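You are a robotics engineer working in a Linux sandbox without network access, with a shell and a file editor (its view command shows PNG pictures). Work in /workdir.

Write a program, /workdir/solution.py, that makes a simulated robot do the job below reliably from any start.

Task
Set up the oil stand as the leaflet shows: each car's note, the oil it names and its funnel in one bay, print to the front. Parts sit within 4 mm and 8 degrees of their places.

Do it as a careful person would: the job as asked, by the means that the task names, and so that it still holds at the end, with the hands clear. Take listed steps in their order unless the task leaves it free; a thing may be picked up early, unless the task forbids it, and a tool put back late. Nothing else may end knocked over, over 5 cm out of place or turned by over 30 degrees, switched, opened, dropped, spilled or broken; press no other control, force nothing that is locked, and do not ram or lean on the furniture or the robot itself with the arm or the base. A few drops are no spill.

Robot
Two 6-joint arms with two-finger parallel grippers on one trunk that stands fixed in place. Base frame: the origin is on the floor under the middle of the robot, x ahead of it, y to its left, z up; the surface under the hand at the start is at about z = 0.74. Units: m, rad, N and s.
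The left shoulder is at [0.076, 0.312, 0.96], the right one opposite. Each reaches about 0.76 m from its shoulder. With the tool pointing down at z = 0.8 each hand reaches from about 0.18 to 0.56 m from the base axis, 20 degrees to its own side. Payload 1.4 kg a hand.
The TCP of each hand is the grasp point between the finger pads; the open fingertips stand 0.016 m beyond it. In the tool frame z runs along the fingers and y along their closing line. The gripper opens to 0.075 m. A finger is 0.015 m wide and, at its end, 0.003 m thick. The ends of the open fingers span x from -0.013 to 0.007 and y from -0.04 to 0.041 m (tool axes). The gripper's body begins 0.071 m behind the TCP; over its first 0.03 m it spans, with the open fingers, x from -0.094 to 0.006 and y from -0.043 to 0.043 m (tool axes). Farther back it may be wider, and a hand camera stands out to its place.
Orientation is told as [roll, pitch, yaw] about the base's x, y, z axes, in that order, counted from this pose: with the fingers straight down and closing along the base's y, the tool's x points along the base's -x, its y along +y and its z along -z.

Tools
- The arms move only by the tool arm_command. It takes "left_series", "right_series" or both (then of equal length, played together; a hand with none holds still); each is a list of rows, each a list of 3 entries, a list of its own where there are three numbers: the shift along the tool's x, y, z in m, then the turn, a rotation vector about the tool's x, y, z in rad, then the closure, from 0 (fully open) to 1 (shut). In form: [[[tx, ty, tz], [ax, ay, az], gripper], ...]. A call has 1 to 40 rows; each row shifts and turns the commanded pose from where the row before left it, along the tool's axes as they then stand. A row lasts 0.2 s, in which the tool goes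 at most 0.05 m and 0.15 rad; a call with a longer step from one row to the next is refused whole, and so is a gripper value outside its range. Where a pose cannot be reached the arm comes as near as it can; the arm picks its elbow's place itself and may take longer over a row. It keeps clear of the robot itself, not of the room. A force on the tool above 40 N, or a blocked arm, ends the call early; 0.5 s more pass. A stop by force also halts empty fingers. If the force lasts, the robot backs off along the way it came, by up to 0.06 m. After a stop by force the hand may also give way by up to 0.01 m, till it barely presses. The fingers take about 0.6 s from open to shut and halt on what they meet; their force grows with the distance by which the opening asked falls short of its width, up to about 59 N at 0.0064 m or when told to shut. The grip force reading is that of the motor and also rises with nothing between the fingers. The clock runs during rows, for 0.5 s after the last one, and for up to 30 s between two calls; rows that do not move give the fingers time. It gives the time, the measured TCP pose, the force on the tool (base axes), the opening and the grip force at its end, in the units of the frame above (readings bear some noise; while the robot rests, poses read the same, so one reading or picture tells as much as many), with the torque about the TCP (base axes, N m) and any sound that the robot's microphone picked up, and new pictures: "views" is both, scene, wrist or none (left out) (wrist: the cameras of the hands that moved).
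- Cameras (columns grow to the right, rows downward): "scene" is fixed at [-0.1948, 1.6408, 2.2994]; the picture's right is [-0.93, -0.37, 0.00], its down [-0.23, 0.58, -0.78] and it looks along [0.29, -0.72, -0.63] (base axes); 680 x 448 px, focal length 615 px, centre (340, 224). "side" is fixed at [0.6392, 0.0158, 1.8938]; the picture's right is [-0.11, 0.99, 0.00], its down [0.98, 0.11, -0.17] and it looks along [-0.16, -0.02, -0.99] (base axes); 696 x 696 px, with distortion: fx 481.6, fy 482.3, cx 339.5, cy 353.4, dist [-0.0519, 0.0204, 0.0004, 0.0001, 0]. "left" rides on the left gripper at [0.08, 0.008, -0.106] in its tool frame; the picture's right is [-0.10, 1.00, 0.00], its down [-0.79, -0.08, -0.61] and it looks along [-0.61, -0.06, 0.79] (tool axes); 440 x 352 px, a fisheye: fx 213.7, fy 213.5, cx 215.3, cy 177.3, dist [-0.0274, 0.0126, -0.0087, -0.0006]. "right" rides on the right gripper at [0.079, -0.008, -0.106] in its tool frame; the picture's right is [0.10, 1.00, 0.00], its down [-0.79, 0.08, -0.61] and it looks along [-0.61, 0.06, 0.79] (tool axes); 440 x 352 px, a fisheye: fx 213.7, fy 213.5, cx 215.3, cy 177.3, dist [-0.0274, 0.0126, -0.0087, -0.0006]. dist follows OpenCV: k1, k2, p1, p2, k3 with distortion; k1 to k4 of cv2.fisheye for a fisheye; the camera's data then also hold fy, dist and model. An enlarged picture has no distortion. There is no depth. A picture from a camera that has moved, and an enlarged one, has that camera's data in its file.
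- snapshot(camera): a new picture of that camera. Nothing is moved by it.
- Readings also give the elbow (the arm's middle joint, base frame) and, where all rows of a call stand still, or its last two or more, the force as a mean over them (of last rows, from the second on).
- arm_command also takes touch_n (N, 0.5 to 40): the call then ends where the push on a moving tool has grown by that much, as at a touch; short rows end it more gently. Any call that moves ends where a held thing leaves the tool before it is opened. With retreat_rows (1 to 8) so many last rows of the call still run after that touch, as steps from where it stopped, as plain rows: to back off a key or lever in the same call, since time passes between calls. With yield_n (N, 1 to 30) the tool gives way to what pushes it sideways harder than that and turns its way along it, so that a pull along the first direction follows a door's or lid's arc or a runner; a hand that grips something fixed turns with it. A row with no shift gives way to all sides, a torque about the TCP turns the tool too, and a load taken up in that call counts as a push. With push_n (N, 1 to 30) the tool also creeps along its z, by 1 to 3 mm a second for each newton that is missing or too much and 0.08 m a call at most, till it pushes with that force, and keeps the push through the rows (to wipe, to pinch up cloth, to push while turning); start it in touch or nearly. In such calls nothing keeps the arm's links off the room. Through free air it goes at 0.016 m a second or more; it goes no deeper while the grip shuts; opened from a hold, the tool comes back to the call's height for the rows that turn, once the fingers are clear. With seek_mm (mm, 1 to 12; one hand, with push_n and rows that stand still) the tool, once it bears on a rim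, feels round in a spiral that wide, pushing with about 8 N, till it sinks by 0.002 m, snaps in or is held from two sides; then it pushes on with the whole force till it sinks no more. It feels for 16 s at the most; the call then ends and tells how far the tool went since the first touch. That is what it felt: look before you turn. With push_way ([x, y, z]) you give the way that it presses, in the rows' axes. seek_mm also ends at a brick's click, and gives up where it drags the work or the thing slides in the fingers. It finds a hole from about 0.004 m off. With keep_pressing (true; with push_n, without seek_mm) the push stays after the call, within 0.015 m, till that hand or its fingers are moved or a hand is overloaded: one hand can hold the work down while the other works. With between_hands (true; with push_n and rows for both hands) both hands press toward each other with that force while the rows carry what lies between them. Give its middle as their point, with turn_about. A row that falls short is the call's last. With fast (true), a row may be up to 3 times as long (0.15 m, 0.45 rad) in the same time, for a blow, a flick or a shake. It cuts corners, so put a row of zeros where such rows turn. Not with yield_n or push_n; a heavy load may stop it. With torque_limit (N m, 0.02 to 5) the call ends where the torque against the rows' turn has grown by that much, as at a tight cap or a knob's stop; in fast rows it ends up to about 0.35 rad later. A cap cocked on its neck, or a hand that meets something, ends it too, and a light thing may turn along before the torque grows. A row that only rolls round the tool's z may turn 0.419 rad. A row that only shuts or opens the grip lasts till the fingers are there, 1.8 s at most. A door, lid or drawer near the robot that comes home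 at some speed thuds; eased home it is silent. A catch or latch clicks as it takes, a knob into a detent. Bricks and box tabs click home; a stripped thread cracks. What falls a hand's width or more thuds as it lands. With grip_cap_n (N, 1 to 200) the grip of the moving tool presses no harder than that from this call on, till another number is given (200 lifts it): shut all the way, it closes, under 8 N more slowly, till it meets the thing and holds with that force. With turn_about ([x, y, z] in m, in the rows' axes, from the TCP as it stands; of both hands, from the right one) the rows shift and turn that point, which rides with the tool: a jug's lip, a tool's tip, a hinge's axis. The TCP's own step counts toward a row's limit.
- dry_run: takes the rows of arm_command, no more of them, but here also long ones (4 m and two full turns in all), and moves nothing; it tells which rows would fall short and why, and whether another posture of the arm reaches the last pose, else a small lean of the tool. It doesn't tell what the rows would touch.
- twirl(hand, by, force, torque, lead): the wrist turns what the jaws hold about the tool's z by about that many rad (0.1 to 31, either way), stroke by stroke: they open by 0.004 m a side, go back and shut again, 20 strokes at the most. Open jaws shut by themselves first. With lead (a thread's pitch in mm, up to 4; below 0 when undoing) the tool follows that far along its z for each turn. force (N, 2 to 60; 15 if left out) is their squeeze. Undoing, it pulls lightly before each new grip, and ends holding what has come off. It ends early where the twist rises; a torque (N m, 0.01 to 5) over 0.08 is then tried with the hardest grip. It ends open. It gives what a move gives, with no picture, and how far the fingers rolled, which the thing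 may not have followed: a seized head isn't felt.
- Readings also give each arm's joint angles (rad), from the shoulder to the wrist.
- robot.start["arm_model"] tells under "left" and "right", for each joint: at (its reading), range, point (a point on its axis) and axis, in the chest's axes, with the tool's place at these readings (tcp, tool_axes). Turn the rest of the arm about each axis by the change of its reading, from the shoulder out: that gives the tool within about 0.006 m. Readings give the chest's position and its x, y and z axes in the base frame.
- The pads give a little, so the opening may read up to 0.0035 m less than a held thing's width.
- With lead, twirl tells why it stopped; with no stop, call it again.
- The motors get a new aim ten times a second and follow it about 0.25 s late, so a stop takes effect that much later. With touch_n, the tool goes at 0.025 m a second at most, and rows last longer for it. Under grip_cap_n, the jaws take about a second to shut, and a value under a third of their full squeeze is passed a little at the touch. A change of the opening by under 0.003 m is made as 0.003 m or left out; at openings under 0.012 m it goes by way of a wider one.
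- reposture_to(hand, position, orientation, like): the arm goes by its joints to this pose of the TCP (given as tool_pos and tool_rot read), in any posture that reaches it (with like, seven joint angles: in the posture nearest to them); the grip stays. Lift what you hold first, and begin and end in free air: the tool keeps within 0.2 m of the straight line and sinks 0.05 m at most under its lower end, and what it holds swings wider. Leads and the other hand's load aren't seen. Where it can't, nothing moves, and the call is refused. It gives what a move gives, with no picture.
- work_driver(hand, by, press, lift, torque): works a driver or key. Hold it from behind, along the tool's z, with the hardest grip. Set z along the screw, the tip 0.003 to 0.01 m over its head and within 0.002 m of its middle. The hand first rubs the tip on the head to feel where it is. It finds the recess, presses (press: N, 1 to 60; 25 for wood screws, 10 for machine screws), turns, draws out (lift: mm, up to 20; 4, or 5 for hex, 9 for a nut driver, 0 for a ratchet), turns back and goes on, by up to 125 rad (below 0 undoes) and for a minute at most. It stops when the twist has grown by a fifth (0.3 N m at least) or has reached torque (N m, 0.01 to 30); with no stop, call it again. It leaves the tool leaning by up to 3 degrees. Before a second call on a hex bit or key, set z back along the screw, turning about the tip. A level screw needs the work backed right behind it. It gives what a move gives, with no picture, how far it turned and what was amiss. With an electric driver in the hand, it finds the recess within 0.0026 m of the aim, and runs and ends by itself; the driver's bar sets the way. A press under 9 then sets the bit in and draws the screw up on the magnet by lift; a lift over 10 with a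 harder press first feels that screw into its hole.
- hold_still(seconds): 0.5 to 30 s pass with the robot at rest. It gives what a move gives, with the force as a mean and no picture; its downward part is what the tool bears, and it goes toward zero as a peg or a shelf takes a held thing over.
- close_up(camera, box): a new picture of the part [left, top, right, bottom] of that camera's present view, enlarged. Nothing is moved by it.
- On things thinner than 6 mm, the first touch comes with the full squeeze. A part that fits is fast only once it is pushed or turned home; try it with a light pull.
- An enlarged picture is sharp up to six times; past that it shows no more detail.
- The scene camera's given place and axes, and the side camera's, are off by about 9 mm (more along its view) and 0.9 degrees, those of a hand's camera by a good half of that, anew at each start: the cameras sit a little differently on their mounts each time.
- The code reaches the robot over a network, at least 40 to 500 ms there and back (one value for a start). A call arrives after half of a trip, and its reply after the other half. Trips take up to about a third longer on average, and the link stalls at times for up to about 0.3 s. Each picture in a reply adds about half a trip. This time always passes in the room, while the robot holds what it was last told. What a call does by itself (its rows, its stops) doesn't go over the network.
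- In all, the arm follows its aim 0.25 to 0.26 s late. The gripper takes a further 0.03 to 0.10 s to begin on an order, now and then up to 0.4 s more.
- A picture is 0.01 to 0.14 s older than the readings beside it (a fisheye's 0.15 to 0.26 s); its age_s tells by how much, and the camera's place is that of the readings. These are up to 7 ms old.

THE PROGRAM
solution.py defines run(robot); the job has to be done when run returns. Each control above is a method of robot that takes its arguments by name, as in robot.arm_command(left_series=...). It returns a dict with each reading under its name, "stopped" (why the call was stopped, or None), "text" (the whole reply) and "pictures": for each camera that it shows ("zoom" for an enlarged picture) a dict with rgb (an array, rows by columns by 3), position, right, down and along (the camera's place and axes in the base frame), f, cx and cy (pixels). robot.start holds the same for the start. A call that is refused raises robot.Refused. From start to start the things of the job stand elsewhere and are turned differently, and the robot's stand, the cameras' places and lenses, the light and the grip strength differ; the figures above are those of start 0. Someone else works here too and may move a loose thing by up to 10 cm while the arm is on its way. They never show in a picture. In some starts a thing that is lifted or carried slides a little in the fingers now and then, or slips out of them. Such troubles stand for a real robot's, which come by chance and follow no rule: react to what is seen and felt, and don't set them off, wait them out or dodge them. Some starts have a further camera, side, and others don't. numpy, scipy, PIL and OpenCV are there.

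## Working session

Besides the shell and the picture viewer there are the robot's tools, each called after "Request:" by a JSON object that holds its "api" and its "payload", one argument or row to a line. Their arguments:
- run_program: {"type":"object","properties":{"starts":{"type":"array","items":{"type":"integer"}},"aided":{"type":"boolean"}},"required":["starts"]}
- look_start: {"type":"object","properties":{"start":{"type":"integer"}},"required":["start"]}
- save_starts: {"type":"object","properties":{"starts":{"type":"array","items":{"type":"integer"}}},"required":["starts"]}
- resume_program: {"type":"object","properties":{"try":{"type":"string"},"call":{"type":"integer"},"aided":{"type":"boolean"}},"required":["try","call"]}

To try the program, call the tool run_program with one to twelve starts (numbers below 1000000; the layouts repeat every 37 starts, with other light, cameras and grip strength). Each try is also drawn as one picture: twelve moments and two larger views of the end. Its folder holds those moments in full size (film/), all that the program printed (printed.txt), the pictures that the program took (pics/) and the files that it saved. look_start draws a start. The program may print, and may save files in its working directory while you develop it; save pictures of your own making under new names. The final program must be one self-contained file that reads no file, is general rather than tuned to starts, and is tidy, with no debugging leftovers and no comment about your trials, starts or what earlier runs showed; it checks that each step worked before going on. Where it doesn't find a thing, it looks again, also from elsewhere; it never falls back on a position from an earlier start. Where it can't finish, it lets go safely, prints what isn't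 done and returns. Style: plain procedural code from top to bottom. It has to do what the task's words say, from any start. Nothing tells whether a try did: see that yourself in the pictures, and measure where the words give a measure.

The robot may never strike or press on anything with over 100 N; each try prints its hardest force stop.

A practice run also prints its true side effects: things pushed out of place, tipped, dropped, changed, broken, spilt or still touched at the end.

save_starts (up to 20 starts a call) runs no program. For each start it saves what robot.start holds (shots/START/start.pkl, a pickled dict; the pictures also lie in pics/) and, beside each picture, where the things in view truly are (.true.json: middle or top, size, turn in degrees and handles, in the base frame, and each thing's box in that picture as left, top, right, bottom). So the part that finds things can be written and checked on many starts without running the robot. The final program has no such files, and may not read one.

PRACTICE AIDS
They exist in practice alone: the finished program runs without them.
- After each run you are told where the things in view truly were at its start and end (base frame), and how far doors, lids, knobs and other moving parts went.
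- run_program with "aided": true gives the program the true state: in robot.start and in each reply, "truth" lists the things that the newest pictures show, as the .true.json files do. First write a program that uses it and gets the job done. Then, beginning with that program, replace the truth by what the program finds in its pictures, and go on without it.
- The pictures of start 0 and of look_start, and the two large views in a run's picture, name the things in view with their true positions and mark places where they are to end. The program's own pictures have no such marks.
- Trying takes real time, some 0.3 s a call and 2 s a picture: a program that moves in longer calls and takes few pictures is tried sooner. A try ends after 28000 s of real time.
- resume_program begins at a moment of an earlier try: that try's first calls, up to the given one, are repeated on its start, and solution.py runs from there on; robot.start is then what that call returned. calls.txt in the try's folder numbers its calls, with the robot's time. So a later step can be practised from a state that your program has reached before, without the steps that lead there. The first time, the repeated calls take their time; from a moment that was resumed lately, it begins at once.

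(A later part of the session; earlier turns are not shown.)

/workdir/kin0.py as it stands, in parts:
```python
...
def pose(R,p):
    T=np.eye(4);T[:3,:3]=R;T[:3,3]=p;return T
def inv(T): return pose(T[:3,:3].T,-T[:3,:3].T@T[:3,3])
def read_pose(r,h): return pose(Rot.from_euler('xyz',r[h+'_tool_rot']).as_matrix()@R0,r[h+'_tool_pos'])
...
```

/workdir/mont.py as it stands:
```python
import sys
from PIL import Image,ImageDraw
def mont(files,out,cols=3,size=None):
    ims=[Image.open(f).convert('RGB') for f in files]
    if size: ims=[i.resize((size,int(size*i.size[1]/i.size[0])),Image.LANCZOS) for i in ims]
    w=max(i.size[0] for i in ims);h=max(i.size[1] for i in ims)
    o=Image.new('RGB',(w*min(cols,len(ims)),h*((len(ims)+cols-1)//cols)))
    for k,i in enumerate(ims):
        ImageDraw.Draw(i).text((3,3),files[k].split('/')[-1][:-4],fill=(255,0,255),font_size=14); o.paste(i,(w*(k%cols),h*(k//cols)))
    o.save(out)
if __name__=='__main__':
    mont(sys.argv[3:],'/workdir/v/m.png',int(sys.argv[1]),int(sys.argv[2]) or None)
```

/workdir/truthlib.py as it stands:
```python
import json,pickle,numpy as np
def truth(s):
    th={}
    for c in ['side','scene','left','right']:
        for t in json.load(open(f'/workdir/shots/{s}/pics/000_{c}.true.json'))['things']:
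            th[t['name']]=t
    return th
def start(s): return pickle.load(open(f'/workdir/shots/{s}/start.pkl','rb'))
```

Request:
{"api": "run_program", "payload": {
  "starts": [8,17,22,36],
  "aided": true
}}

```text
start 8: the program ran to its end; ended at 5 s after 12 calls; force stops 0; side effects: none; picture: runs/005_start8/film.png
truly, at the start (base frame, m): drip tray middle [0.3, 0.06, 0.749], turned 94.0 degrees; funnel rail middle [0.214, -0.061, 0.746], turned 98.0 degrees; orange oil note middle [0.41, 0.215, 0.768], turned -90.0 degrees; small grey oil bottle middle [0.544, 0.217, 0.813], turned 172.0 degrees; small orange funnel middle [0.445, -0.232, 0.76], turned 33.0 degrees; blue oil note middle [0.368, 0.215, 0.768], turned -90.0 degrees; small blue oil bottle middle [0.548, -0.052, 0.813], turned -75.0 degrees; small blue funnel middle [0.53, -0.232, 0.76], turned 33.0 degrees; green oil note middle [0.452, 0.215, 0.768], turned -90.0 degrees; small green oil bottle middle [0.578, -0.364, 0.813], turned 59.0 degrees; small green funnel middle [0.35, -0.232, 0.76], turned 147.0 degrees; measuring glass middle [0.285, -0.446, 0.782], turned -90.0 degrees; measuring glass middle [0.22, -0.446, 0.782], turned -90.0 degrees; measuring glass middle [0.285, -0.378, 0.782], turned -90.0 degrees; measuring glass middle [0.22, -0.378, 0.782], turned -90.0 degrees; green flow cup middle [0.359, -0.446, 0.771], turned -90.0 degrees
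truly, at the end (base frame, m): drip tray middle [0.3, 0.06, 0.749], turned 94.0 degrees; funnel rail middle [0.214, -0.061, 0.746], turned 98.0 degrees; orange oil note middle [0.41, 0.215, 0.768], turned -90.0 degrees; small grey oil bottle middle [0.544, 0.217, 0.813], turned 172.0 degrees; small orange funnel middle [0.445, -0.232, 0.76], turned 33.0 degrees; blue oil note middle [0.368, 0.215, 0.768], turned -90.0 degrees; small blue oil bottle middle [0.548, -0.052, 0.813], turned -75.0 degrees; small blue funnel middle [0.53, -0.232, 0.76], turned 33.0 degrees; green oil note middle [0.452, 0.215, 0.768], turned -90.0 degrees; small green oil bottle middle [0.578, -0.364, 0.813], turned 59.0 degrees; small green funnel middle [0.35, -0.232, 0.76], turned 147.0 degrees; measuring glass middle [0.285, -0.446, 0.782], turned -90.0 degrees; measuring glass middle [0.22, -0.446, 0.782], turned -90.0 degrees; measuring glass middle [0.285, -0.378, 0.782], turned -90.0 degrees; measuring glass middle [0.22, -0.378, 0.782], turned -90.0 degrees; green flow cup middle [0.359, -0.446, 0.771], turned -90.0 degrees

start 17: the program ran to its end; ended at 12 s after 13 calls; force stops 0; side effects: none; picture: runs/005_start17/film.png
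truly, at the start (base frame, m): drip tray middle [0.313, 0.047, 0.749], turned -87.0 degrees; funnel rail middle [0.24, 0.057, 0.746], turned -89.0 degrees; orange oil note middle [0.41, 0.265, 0.768], turned -90.0 degrees; small grey oil bottle middle [0.32, 0.25, 0.813], turned 128.0 degrees; small orange funnel middle [0.445, -0.182, 0.76], turned 33.0 degrees; blue oil note middle [0.368, 0.265, 0.768], turned -90.0 degrees; small blue oil bottle middle [0.584, 0.224, 0.813], turned -74.0 degrees; small blue funnel middle [0.53, -0.182, 0.76], turned 33.0 degrees; green oil note middle [0.452, 0.265, 0.768], turned -90.0 degrees; small green oil bottle middle [0.635, -0.309, 0.813], turned 5.0 degrees; small green funnel middle [0.35, -0.182, 0.76], turned 147.0 degrees; measuring glass middle [0.285, -0.396, 0.782], turned -90.0 degrees; measuring glass middle [0.22, -0.396, 0.782], turned -90.0 degrees; green flow cup middle [0.359, -0.396, 0.771], turned -90.0 degrees; measuring glass middle [0.285, -0.328, 0.782], turned -90.0 degrees; dial thermometer middle [0.287, -0.609, 0.791], turned -90.0 degrees
truly, at the end (base frame, m): drip tray middle [0.313, 0.047, 0.749], turned -87.0 degrees; funnel rail middle [0.24, 0.057, 0.746], turned -89.0 degrees; orange oil note middle [0.41, 0.265, 0.768], turned -90.0 degrees; small grey oil bottle middle [0.32, 0.25, 0.813], turned 128.0 degrees; small orange funnel middle [0.445, -0.182, 0.76], turned 33.0 degrees; blue oil note middle [0.368, 0.265, 0.768], turned -90.0 degrees; small blue oil bottle middle [0.584, 0.224, 0.813], turned -74.0 degrees; small blue funnel middle [0.53, -0.182, 0.76], turned 33.0 degrees; green oil note middle [0.452, 0.265, 0.768], turned -90.0 degrees; small green oil bottle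 middle [0.635, -0.309, 0.813], turned 5.0 degrees; small green funnel middle [0.35, -0.182, 0.76], turned 147.0 degrees; measuring glass middle [0.285, -0.396, 0.782], turned -90.0 degrees; measuring glass middle [0.22, -0.396, 0.782], turned -90.0 degrees; green flow cup middle [0.359, -0.396, 0.771], turned -90.0 degrees; measuring glass middle [0.285, -0.328, 0.782], turned -90.0 degrees; dial thermometer middle [0.287, -0.609, 0.791], turned -90.0 degrees
 left t 3.2 dp [ 1.1  0.9 -0.8] dr [ 0.29 -0.11  0.23] dq [ 0.04  0.1   0.1  -0.35  0.3   0.28] F [0.6, -0.7, -0.2] w 0.075 None

start 22: the program ran to its end; ended at 9 s after 14 calls; force stops 0; side effects: none; picture: runs/005_start22/film.png
truly, at the start (base frame, m): drip tray middle [0.311, 0.015, 0.749], turned -84.0 degrees; funnel rail middle [0.226, -0.017, 0.746], turned -91.0 degrees; orange oil note middle [0.41, 0.265, 0.768], turned -90.0 degrees; small grey oil bottle middle [0.303, 0.266, 0.813], turned 152.0 degrees; small orange funnel middle [0.445, -0.182, 0.76], turned 33.0 degrees; blue oil note middle [0.368, 0.265, 0.768], turned -90.0 degrees; small blue oil bottle middle [0.554, 0.216, 0.813], turned -63.0 degrees; small blue funnel middle [0.53, -0.182, 0.76], turned 33.0 degrees; green oil note middle [0.452, 0.265, 0.768], turned -90.0 degrees; small green oil bottle middle [0.656, -0.239, 0.813], turned -125.0 degrees; small green funnel middle [0.35, -0.182, 0.76], turned 147.0 degrees; measuring glass middle [0.285, -0.328, 0.782], turned -90.0 degrees; measuring glass middle [0.22, -0.328, 0.782], turned -90.0 degrees; orange flow cup middle [0.359, -0.328, 0.771], turned -90.0 degrees; red flow cup middle [0.427, -0.328, 0.771], turned -90.0 degrees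; measuring glass middle [0.285, -0.396, 0.782], turned -90.0 degrees
truly, at the end (base frame, m): drip tray middle [0.311, 0.015, 0.749], turned -84.0 degrees; funnel rail middle [0.226, -0.017, 0.746], turned -91.0 degrees; orange oil note middle [0.41, 0.265, 0.768], turned -90.0 degrees; small grey oil bottle middle [0.303, 0.266, 0.813], turned 152.0 degrees; small orange funnel middle [0.445, -0.182, 0.76], turned 33.0 degrees; blue oil note middle [0.368, 0.265, 0.768], turned -90.0 degrees; small blue oil bottle middle [0.554, 0.216, 0.813], turned -63.0 degrees; small blue funnel middle [0.53, -0.182, 0.76], turned 33.0 degrees; green oil note middle [0.452, 0.265, 0.768], turned -90.0 degrees; small green oil bottle middle [0.656, -0.239, 0.813], turned -125.0 degrees; small green funnel middle [0.35, -0.182, 0.76], turned 147.0 degrees; measuring glass middle [0.22, -0.396, 0.782], turned -90.0 degrees; measuring glass middle [0.285, -0.396, 0.782], turned -90.0 degrees; measuring glass middle [0.22, -0.328, 0.782], turned -90.0 degrees; measuring glass middle [0.285, -0.328, 0.782], turned -90.0 degrees; yellow timer middle [0.283, -0.515, 0.766], turned -90.0 degrees
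 left t 3.2 dp [1.0001 0.7002 2.3002] dr [ 0.52  0.06 -0.23] dq [ 0.3   0.23 -0.61  0.24  0.53  0.07] F [0.6, 0.1, 0.4] w 0.0749 None
 right t 7.6 dp [-1.3 -0.3 -0.6] dr [-0.23  0.57  0.12] dq [0.13 0.12 0.07 0.23 0.53 0.02] F [-0.4, -0.5, 0.5] w 0.0749 None

start 36: the program ran to its end; ended at 10 s after 14 calls; force stops 0; side effects: none; picture: runs/005_start36/film.png
truly, at the start (base frame, m): drip tray middle [0.305, 0.043, 0.749], turned -85.0 degrees; funnel rail middle [0.215, 0.02, 0.746], turned -85.0 degrees; orange oil note middle [0.41, 0.215, 0.768], turned -90.0 degrees; small grey oil bottle middle [0.297, 0.208, 0.813], turned 150.0 degrees; small orange funnel middle [0.445, -0.232, 0.76], turned 33.0 degrees; blue oil note middle [0.368, 0.215, 0.768], turned -90.0 degrees; small blue oil bottle middle [0.53, 0.207, 0.813], turned 63.0 degrees; small blue funnel middle [0.53, -0.232, 0.76], turned 33.0 degrees; green oil note middle [0.452, 0.215, 0.768], turned -90.0 degrees; small green oil bottle middle [0.265, -0.205, 0.813], turned -86.0 degrees; small green funnel middle [0.35, -0.232, 0.76], turned 147.0 degrees; measuring glass middle [0.285, -0.378, 0.782], turned -90.0 degrees; measuring glass middle [0.22, -0.378, 0.782], turned -90.0 degrees; orange flow cup middle [0.359, -0.378, 0.771], turned -90.0 degrees; red flow cup middle [0.427, -0.378, 0.771], turned -90.0 degrees; small red oil bottle middle [0.645, 0.262, 0.813], turned -90.0 degrees
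truly, at the end (base frame, m): drip tray middle [0.305, 0.043, 0.749], turned -85.0 degrees; funnel rail middle [0.215, 0.02, 0.746], turned -85.0 degrees; orange oil note middle [0.41, 0.215, 0.768], turned -90.0 degrees; small grey oil bottle middle [0.297, 0.208, 0.813], turned 150.0 degrees; small orange funnel middle [0.445, -0.232, 0.76], turned 33.0 degrees; blue oil note middle [0.368, 0.215, 0.768], turned -90.0 degrees; small blue oil bottle middle [0.53, 0.207, 0.813], turned 63.0 degrees; small blue funnel middle [0.53, -0.232, 0.76], turned 33.0 degrees; green oil note middle [0.452, 0.215, 0.768], turned -90.0 degrees; small green oil bottle middle [0.265, -0.205, 0.813], turned -86.0 degrees; small green funnel middle [0.35, -0.232, 0.76], turned 147.0 degrees; measuring glass middle [0.22, -0.446, 0.782], turned -90.0 degrees; measuring glass middle [0.22, -0.378, 0.782], turned -90.0 degrees; measuring glass middle [0.285, -0.446, 0.782], turned -90.0 degrees; measuring glass middle [0.285, -0.378, 0.782], turned -90.0 degrees; green flow cup middle [0.359, -0.446, 0.771], turned -90.0 degrees
 left t 3.7 dp [0.3 1.9 0.1] dr [ 0.4   0.23 -0.  ] dq [-0.    0.22 -0.09 -0.09  0.41 -0.  ] F [0.1, -1.1, -0.2] w 0.0749 None
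 right t 7.7 dp [-0.5 -1.8  0.6] dr [-0.8   0.4  -0.11] dq [ 0.17  0.    0.   -0.1   0.93  0.17] F [-0.1, -0.9, 0.0] w 0.0749 None
```

```bash
ls /workdir/runs/
```

```text
003_start0
004_start2
005_start17
005_start22
005_start36
005_start8
```

```bash
cd /workdir; ls runs/005_start17/pics/*.png | xargs -n1 basename | tr '\n' ' '; python mont.py 3 0 runs/005_start17/pics/00[2-7]*.png
```

```text
000_left.png 000_right.png 000_scene.png 000_side.png 002_zoom.png 003_zoom.png 004_zoom.png 006_zoom.png 007_zoom.png 008_zoom.png 009_zoom.png 010_zoom.png 011_zoom.png 012_zoom.png 013_zoom.png 015_zoom.png 
```

View /workdir/v/m.png

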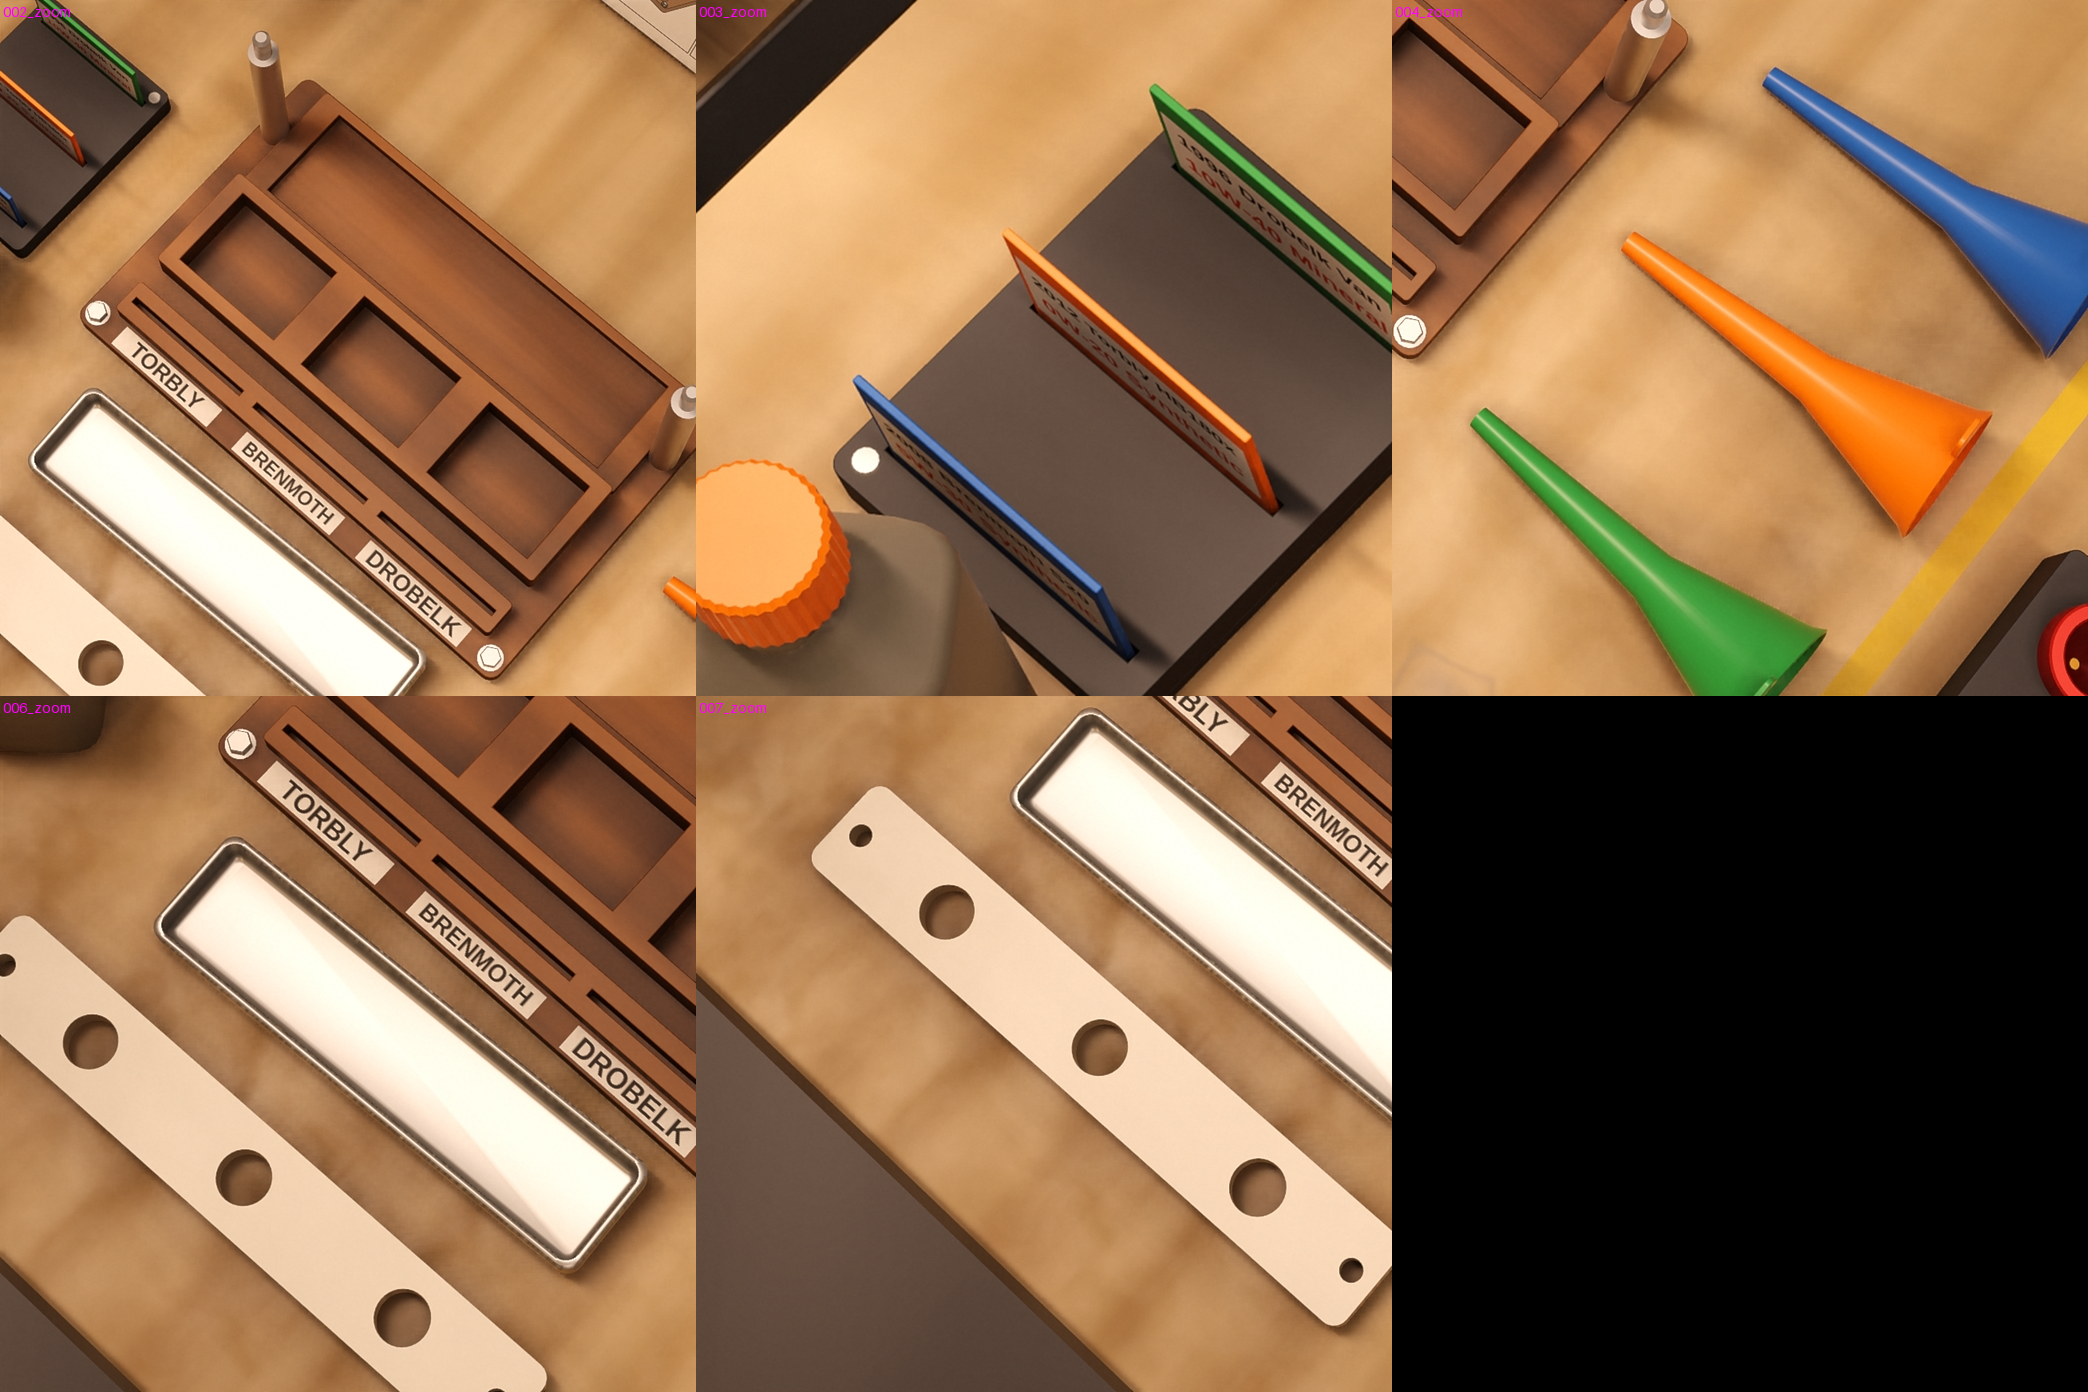

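```bash
cd /workdir; ls runs/005_start22/pics/*.png runs/005_start36/pics/*.png runs/005_start8/pics/*.png | xargs -n1 basename | tr '\n' ' '; python mont.py 3 0 runs/005_start17/pics/0{09,11,15}*.png runs/005_start22/pics/0{10,11,15}*.png runs/005_start36/pics/0{10,12,14}*.png
```

```text
000_left.png 000_right.png 000_scene.png 000_side.png 004_zoom.png 005_zoom.png 006_zoom.png 007_zoom.png 008_zoom.png 009_zoom.png 010_zoom.png 011_zoom.png 012_zoom.png 013_zoom.png 014_zoom.png 015_zoom.png 000_left.png 000_right.png 000_scene.png 000_side.png 004_zoom.png 005_zoom.png 006_zoom.png 007_zoom.png 008_zoom.png 009_zoom.png 010_zoom.png 011_zoom.png 012_zoom.png 013_zoom.png 014_zoom.png 015_zoom.png 000_left.png 000_right.png 000_scene.png 000_side.png 001_zoom.png 002_zoom.png 003_zoom.png 004_zoom.png 005_zoom.png 006_zoom.png 007_zoom.png 008_zoom.png 009_zoom.png 010_zoom.png 011_zoom.png 012_zoom.png 
```

View /workdir/v/m.png

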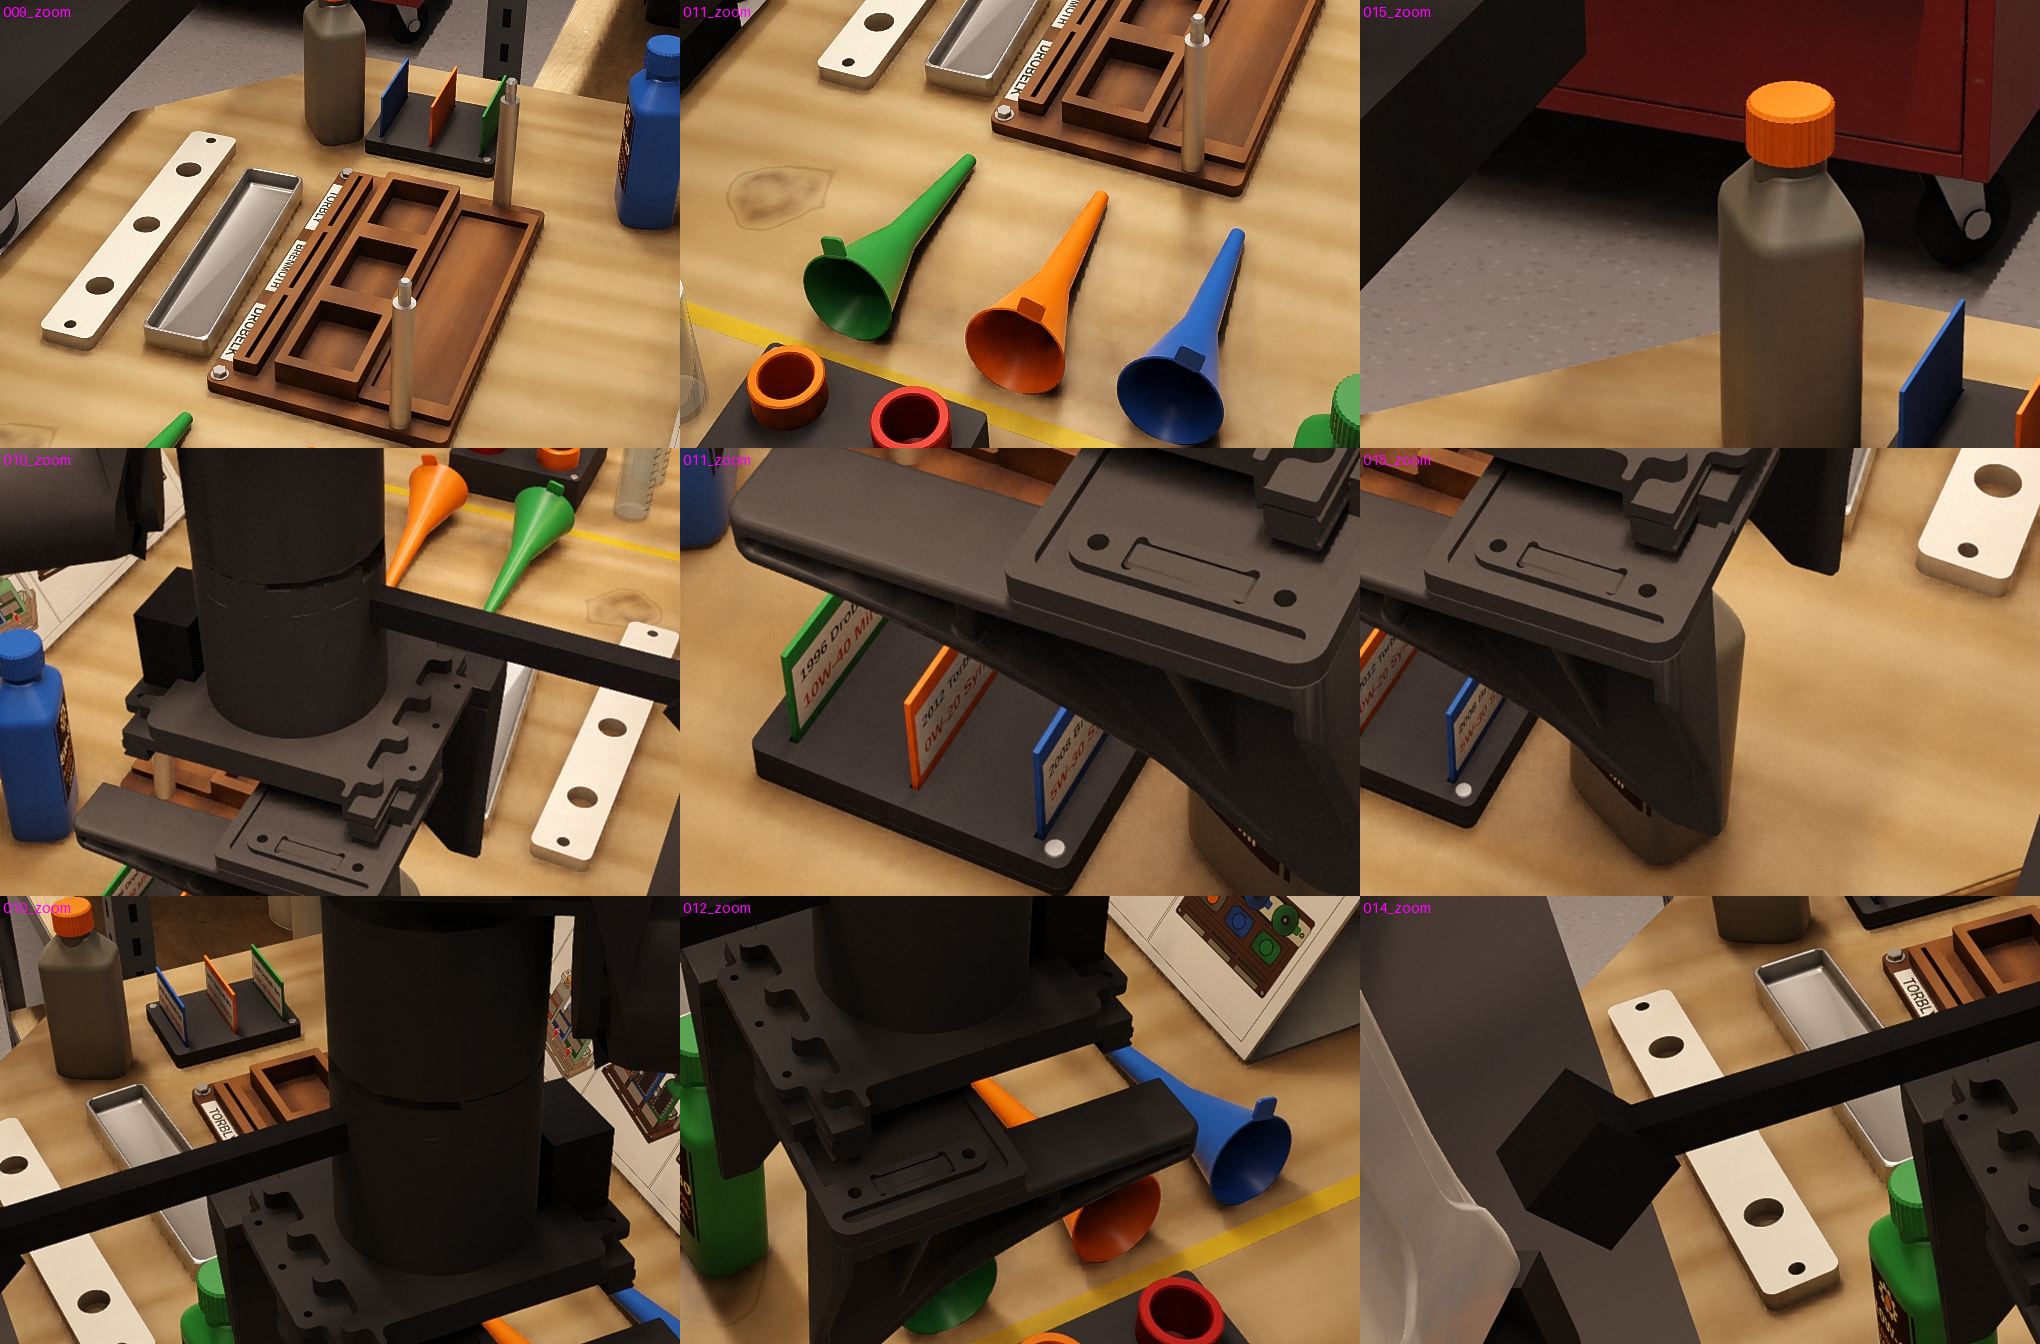

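```bash
cd /workdir; cat > piclib.py <<'E'
import json,numpy as np
from PIL import Image
def load(path):
    p=json.load(open(path.replace('.png','.json')))
    for k in ('position','right','down','along','dist'):
        if k in p: p[k]=np.array(p[k])
    p['rgb']=np.array(Image.open(path).convert('RGB')); return p
def ray(p,u):
    return p['along']+p['right']*(u[0]-p['cx'])/p['f']+p['down']*(u[1]-p['cy'])/p['f']
def onz(p,u,z):
    d=ray(p,u); return p['position']+d*(z-p['position'][2])/d[2]
E
python -c "
from piclib import *
import cv2
np.set_printoptions(precision=1,suppress=True)
p=load('runs/003_start0/pics/004_zoom.png')
# rectified view at z=0.755, 0.25mm/px
for z,name in ((0.755,'a'),):
    xs=np.arange(0.62,0.43,-0.0002);ys=np.arange(0.16,-0.16,-0.0002)
    X=np.stack(np.meshgrid(xs,ys,indexing='ij')+(np.full((len(xs),len(ys)),z),),-1)-p['position']
    v=X@np.array([p['right'],p['down'],p['along']]).T
    m=(p['f']*v[...,:2]/v[...,2:]+[p['cx'],p['cy']]).astype('f4')
    im=cv2.remap(p['rgb'],m[...,0],m[...,1],cv2.INTER_CUBIC)
    for k in range(0,len(xs),50): cv2.line(im,(0,k),(15,k),(0,0,255)); cv2.putText(im,'%d'%round(xs[k]*1000),(18,k+4),0,0.4,(0,0,255))
    for k in range(0,len(ys),50): cv2.line(im,(k,0),(k,15),(0,0,255)); cv2.putText(im,'%d'%round(ys[k]*1000),(k-10,28),0,0.4,(0,0,255))
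    Image.fromarray(im).save('v/a.png')
"
```

```text
(no output)
```

View /workdir/v/a.png

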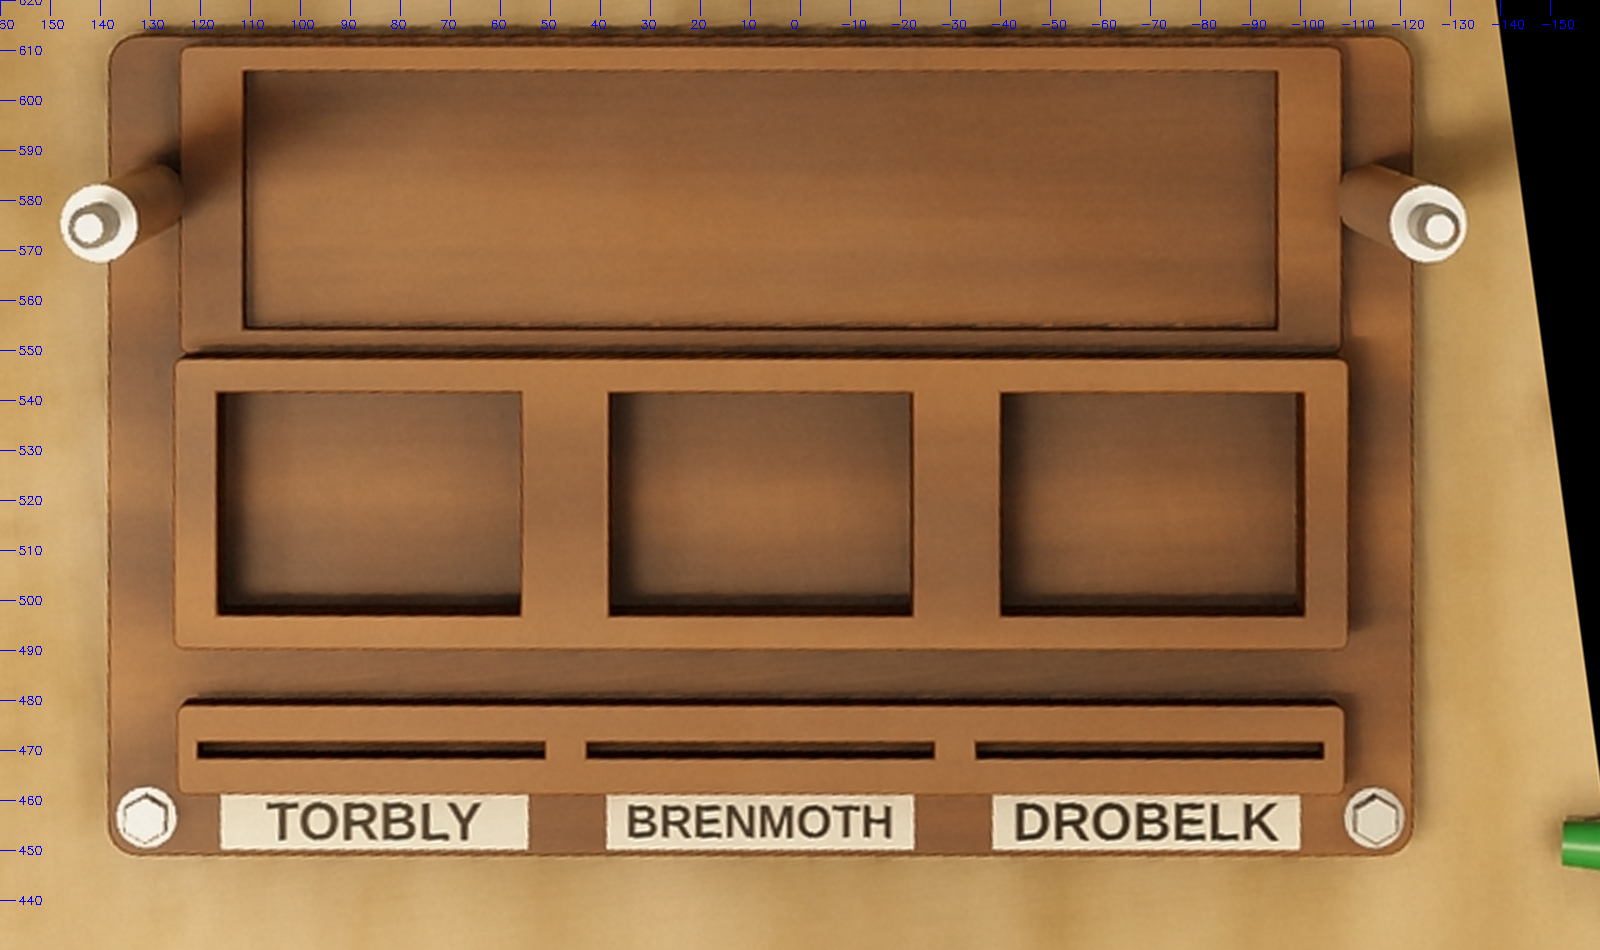

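Request:
{"api": "save_starts", "payload": {
  "starts": [37,38,39,40,41,42,43,44,45,46,47,48]
}}

```text
shots/37: start.pkl, pics/000_scene.true.json, pics/000_right.true.json, pics/000_left.true.json, pics/000_side.true.json
shots/38: start.pkl, pics/000_scene.true.json, pics/000_right.true.json, pics/000_left.true.json, pics/000_side.true.json
shots/39: start.pkl, pics/000_scene.true.json, pics/000_right.true.json, pics/000_left.true.json, pics/000_side.true.json
shots/40: start.pkl, pics/000_scene.true.json, pics/000_right.true.json, pics/000_left.true.json, pics/000_side.true.json
shots/41: start.pkl, pics/000_scene.true.json, pics/000_right.true.json, pics/000_left.true.json, pics/000_side.true.json
shots/42: start.pkl, pics/000_scene.true.json, pics/000_right.true.json, pics/000_left.true.json, pics/000_side.true.json
shots/43: start.pkl, pics/000_scene.true.json, pics/000_right.true.json, pics/000_left.true.json, pics/000_side.true.json
shots/44: start.pkl, pics/000_scene.true.json, pics/000_right.true.json, pics/000_left.true.json, pics/000_side.true.json
shots/45: start.pkl, pics/000_scene.true.json, pics/000_right.true.json, pics/000_left.true.json, pics/000_side.true.json
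shots/46: start.pkl, pics/000_scene.true.json, pics/000_right.true.json, pics/000_left.true.json, pics/000_side.true.json
shots/47: start.pkl, pics/000_scene.true.json, pics/000_right.true.json, pics/000_left.true.json, pics/000_side.true.json
shots/48: start.pkl, pics/000_scene.true.json, pics/000_right.true.json, pics/000_left.true.json, pics/000_side.true.json
```

```bash
cd /workdir; python -c "
from truthlib import *
from PIL import Image
o=Image.new('RGB',(440*4,352*4))
for i,s in enumerate([1,3,16,18,21,22,27,28,29,30,31,36,38,40,13,24]):
    d=start(s); o.paste(Image.fromarray(d['pictures']['right' if i<14 else 'left']['rgb']),(440*(i%4),352*(i//4)))
o.save('v/a.png')
for s in [0,37,1,38,2,39]:
    d=start(s); print(s,list(d['pictures']),[(np.round(p['position'],2).tolist(),p['f'],p['cx']) for p in d['pictures'].values()], truth(s)['drip tray']['centre'])
"
```

```text
0 ['scene', 'right', 'left', 'side'] [([-0.19, 1.64, 2.3], 615.4, 340.0), ([0.2, -0.45, 1.12], 213.7, 215.3), ([0.17, 0.49, 1.12], 213.7, 215.3), ([0.64, 0.02, 1.89], 481.6, 339.5)] [0.344, 0.156, 0.749]
37 ['scene', 'right', 'left', 'side'] [([0.69, -0.95, 1.8], 615.4, 340.0), ([0.2, -0.45, 1.12], 213.7, 215.3), ([0.17, 0.49, 1.12], 213.7, 215.3), ([-0.28, 1.09, 2.06], 889.7, 339.5)] [0.344, 0.156, 0.749]
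1 ['scene', 'right', 'left', 'side'] [([0.52, -0.59, 1.49], 527.2, 340.0), ([0.18, -0.08, 1.12], 213.7, 215.3), ([0.21, 0.17, 1.12], 213.7, 215.3), ([0.11, -0.17, 1.72], 637.5, 339.5)] [0.292, 0.068, 0.749]
38 ['scene', 'right', 'left', 'side'] [([0.72, -0.47, 1.63], 514.3, 340.0), ([0.2, -0.44, 1.11], 213.7, 215.3), ([0.21, 0.18, 1.12], 213.7, 215.3), ([0.05, 0.29, 2.08], 889.7, 339.5)] [0.292, 0.068, 0.749]
2 ['scene', 'right', 'left', 'side'] [([0.13, 0.56, 1.91], 615.4, 340.0), ([0.19, -0.47, 1.12], 213.7, 215.3), ([0.22, 0.16, 1.12], 213.7, 215.3), ([0.23, -0.25, 1.78], 637.4, 339.5)] [0.35, 0.108, 0.749]
39 ['scene', 'right', 'left', 'side'] [([0.1, -0.47, 1.7], 615.4, 340.0), ([0.18, -0.47, 1.12], 213.7, 215.3), ([0.18, 0.47, 1.12], 213.7, 215.3), ([0.25, 0.15, 1.86], 634.5, 339.5)] [0.35, 0.108, 0.749]
```

View /workdir/v/a.png

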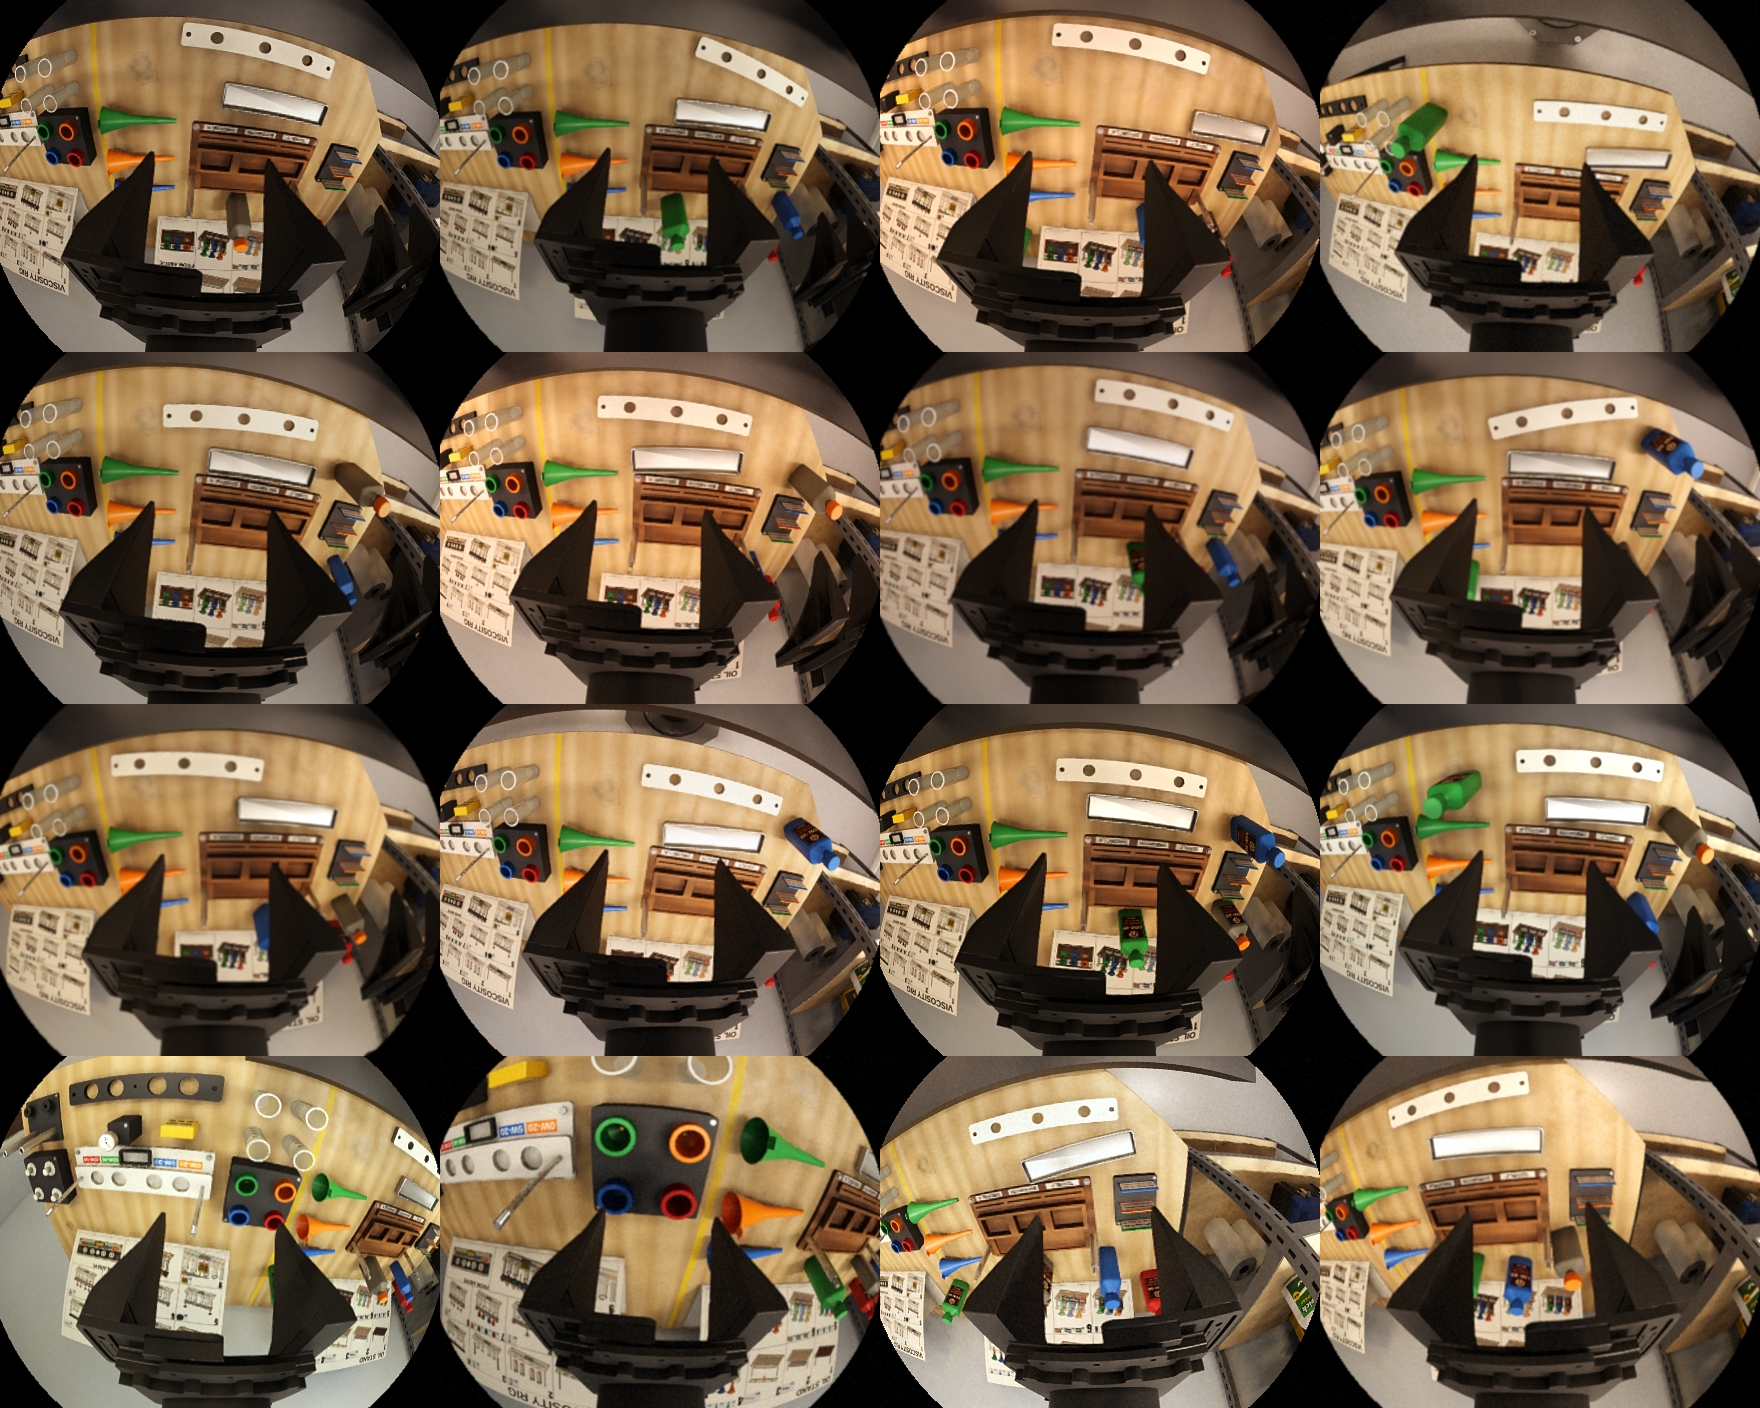

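```bash
cd /workdir; python -c "
from kin0 import *; from truthlib import *
np.set_printoptions(precision=4,suppress=True)
for s in list(range(0,6))+list(range(37,49)):
  st=start(s); o=[]
  for h in ['left','right']:
    p=st['pictures'][h]; C=pose(np.c_[p['right'],p['down'],p['along']],p['position']); E=inv(read_pose(st,h))@C
    o+= [st[h+'_tool_pos'],E[:3,3],E[:3,2]]
  print(s,*o)
"
```

```text
0 [0.2472, 0.4803, 1.0116] [ 0.0789  0.008  -0.1069] [-0.6078 -0.0598  0.7918] [0.2755, -0.4463, 1.0098] [ 0.0789 -0.0082 -0.1063] [-0.6078  0.0598  0.7918]
1 [0.2883, 0.1668, 1.0122] [ 0.0789  0.0075 -0.1072] [-0.6088 -0.0609  0.7911] [0.2619, -0.0747, 1.0108] [ 0.0788 -0.0088 -0.1062] [-0.6084  0.0596  0.7914]
2 [0.2952, 0.1572, 1.0122] [ 0.0791  0.0076 -0.1071] [-0.6094 -0.062   0.7904] [0.2643, -0.4629, 1.0111] [ 0.0788 -0.0086 -0.1065] [-0.6097  0.0576  0.7906]
3 [0.3197, 0.2322, 1.0122] [ 0.0803  0.0078 -0.1067] [-0.6099 -0.0604  0.7902] [0.2683, -0.0371, 1.0108] [ 0.0792 -0.007  -0.1049] [-0.6089  0.0594  0.791 ]
4 [0.2885, 0.1692, 1.0122] [ 0.079   0.008  -0.1069] [-0.6089 -0.0611  0.791 ] [0.2691, -0.4525, 1.0099] [ 0.0786 -0.0083 -0.1063] [-0.6087  0.0574  0.7913]
5 [0.2388, 0.4892, 1.0113] [ 0.079   0.0083 -0.1073] [-0.609  -0.0603  0.7909] [0.2824, -0.435, 1.0107] [ 0.0779 -0.0077 -0.1059] [-0.609   0.0596  0.7909]
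37 [0.2471, 0.4806, 1.0107] [ 0.0788  0.008  -0.107 ] [-0.6096 -0.0584  0.7906] [0.2755, -0.4464, 1.0102] [ 0.0786 -0.0084 -0.1062] [-0.6098  0.0611  0.7902]
38 [0.2863, 0.1727, 1.0122] [ 0.079   0.0082 -0.107 ] [-0.6083 -0.0576  0.7916] [0.2826, -0.4308, 1.0076] [ 0.0784 -0.0078 -0.1062] [-0.6086  0.0611  0.7911]
39 [0.2588, 0.4636, 1.0099] [ 0.0794  0.0072 -0.107 ] [-0.6096 -0.0589  0.7904] [0.2641, -0.4626, 1.0112] [ 0.0796 -0.009  -0.1062] [-0.6086  0.0608  0.7912]
40 [0.3072, 0.2484, 1.0121] [ 0.0799  0.0083 -0.1074] [-0.6081 -0.0572  0.7918] [0.3933, -0.3027, 0.8826] [ 0.0795 -0.0062 -0.1062] [-0.6089  0.0609  0.7909]
41 [0.2544, 0.4727, 1.0105] [ 0.0769  0.0082 -0.1047] [-0.6089 -0.0597  0.7909] [0.2551, -0.0949, 1.0122] [ 0.0783 -0.0081 -0.1061] [-0.6092  0.06    0.7908]
42 [0.2387, 0.4893, 1.0108] [ 0.0795  0.0084 -0.1073] [-0.6091 -0.0579  0.791 ] [0.2822, -0.4346, 1.0103] [ 0.0784 -0.0068 -0.1061] [-0.6097  0.0616  0.7902]
43 [0.2364, 0.4907, 1.0116] [ 0.0798  0.0084 -0.107 ] [-0.6093 -0.0603  0.7906] [0.2843, -0.4329, 1.0085] [ 0.0793 -0.0072 -0.1063] [-0.6092  0.0602  0.7908]
44 [0.2964, 0.1519, 1.0122] [ 0.0794  0.008  -0.1069] [-0.6096 -0.0601  0.7905] [0.2602, -0.0862, 1.0112] [ 0.079  -0.007  -0.1062] [-0.6093  0.0586  0.7907]
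45 [0.2055, 0.501, 1.0113] [ 0.0791  0.0074 -0.1071] [-0.6082 -0.0609  0.7914] [0.2598, -0.47, 1.0109] [ 0.08   -0.0087 -0.1059] [-0.6089  0.0589  0.791 ]
46 [0.2402, 0.4885, 1.0119] [ 0.0791  0.008  -0.1071] [-0.6095 -0.0602  0.7905] [0.2819, -0.4362, 1.01] [ 0.0787 -0.008  -0.106 ] [-0.6102  0.0594  0.79  ]
47 [0.2672, 0.4603, 1.0097] [ 0.0794  0.0086 -0.1071] [-0.6085 -0.0611  0.7912] [0.2566, -0.0954, 1.0114] [ 0.0785 -0.007  -0.1063] [-0.6082  0.0586  0.7917]
48 [0.2364, 0.4876, 1.0129] [ 0.079   0.0075 -0.107 ] [-0.6087 -0.0611  0.7911] [0.2818, -0.4348, 1.0091] [ 0.08   -0.0088 -0.1061] [-0.6091  0.0606  0.7908]
```

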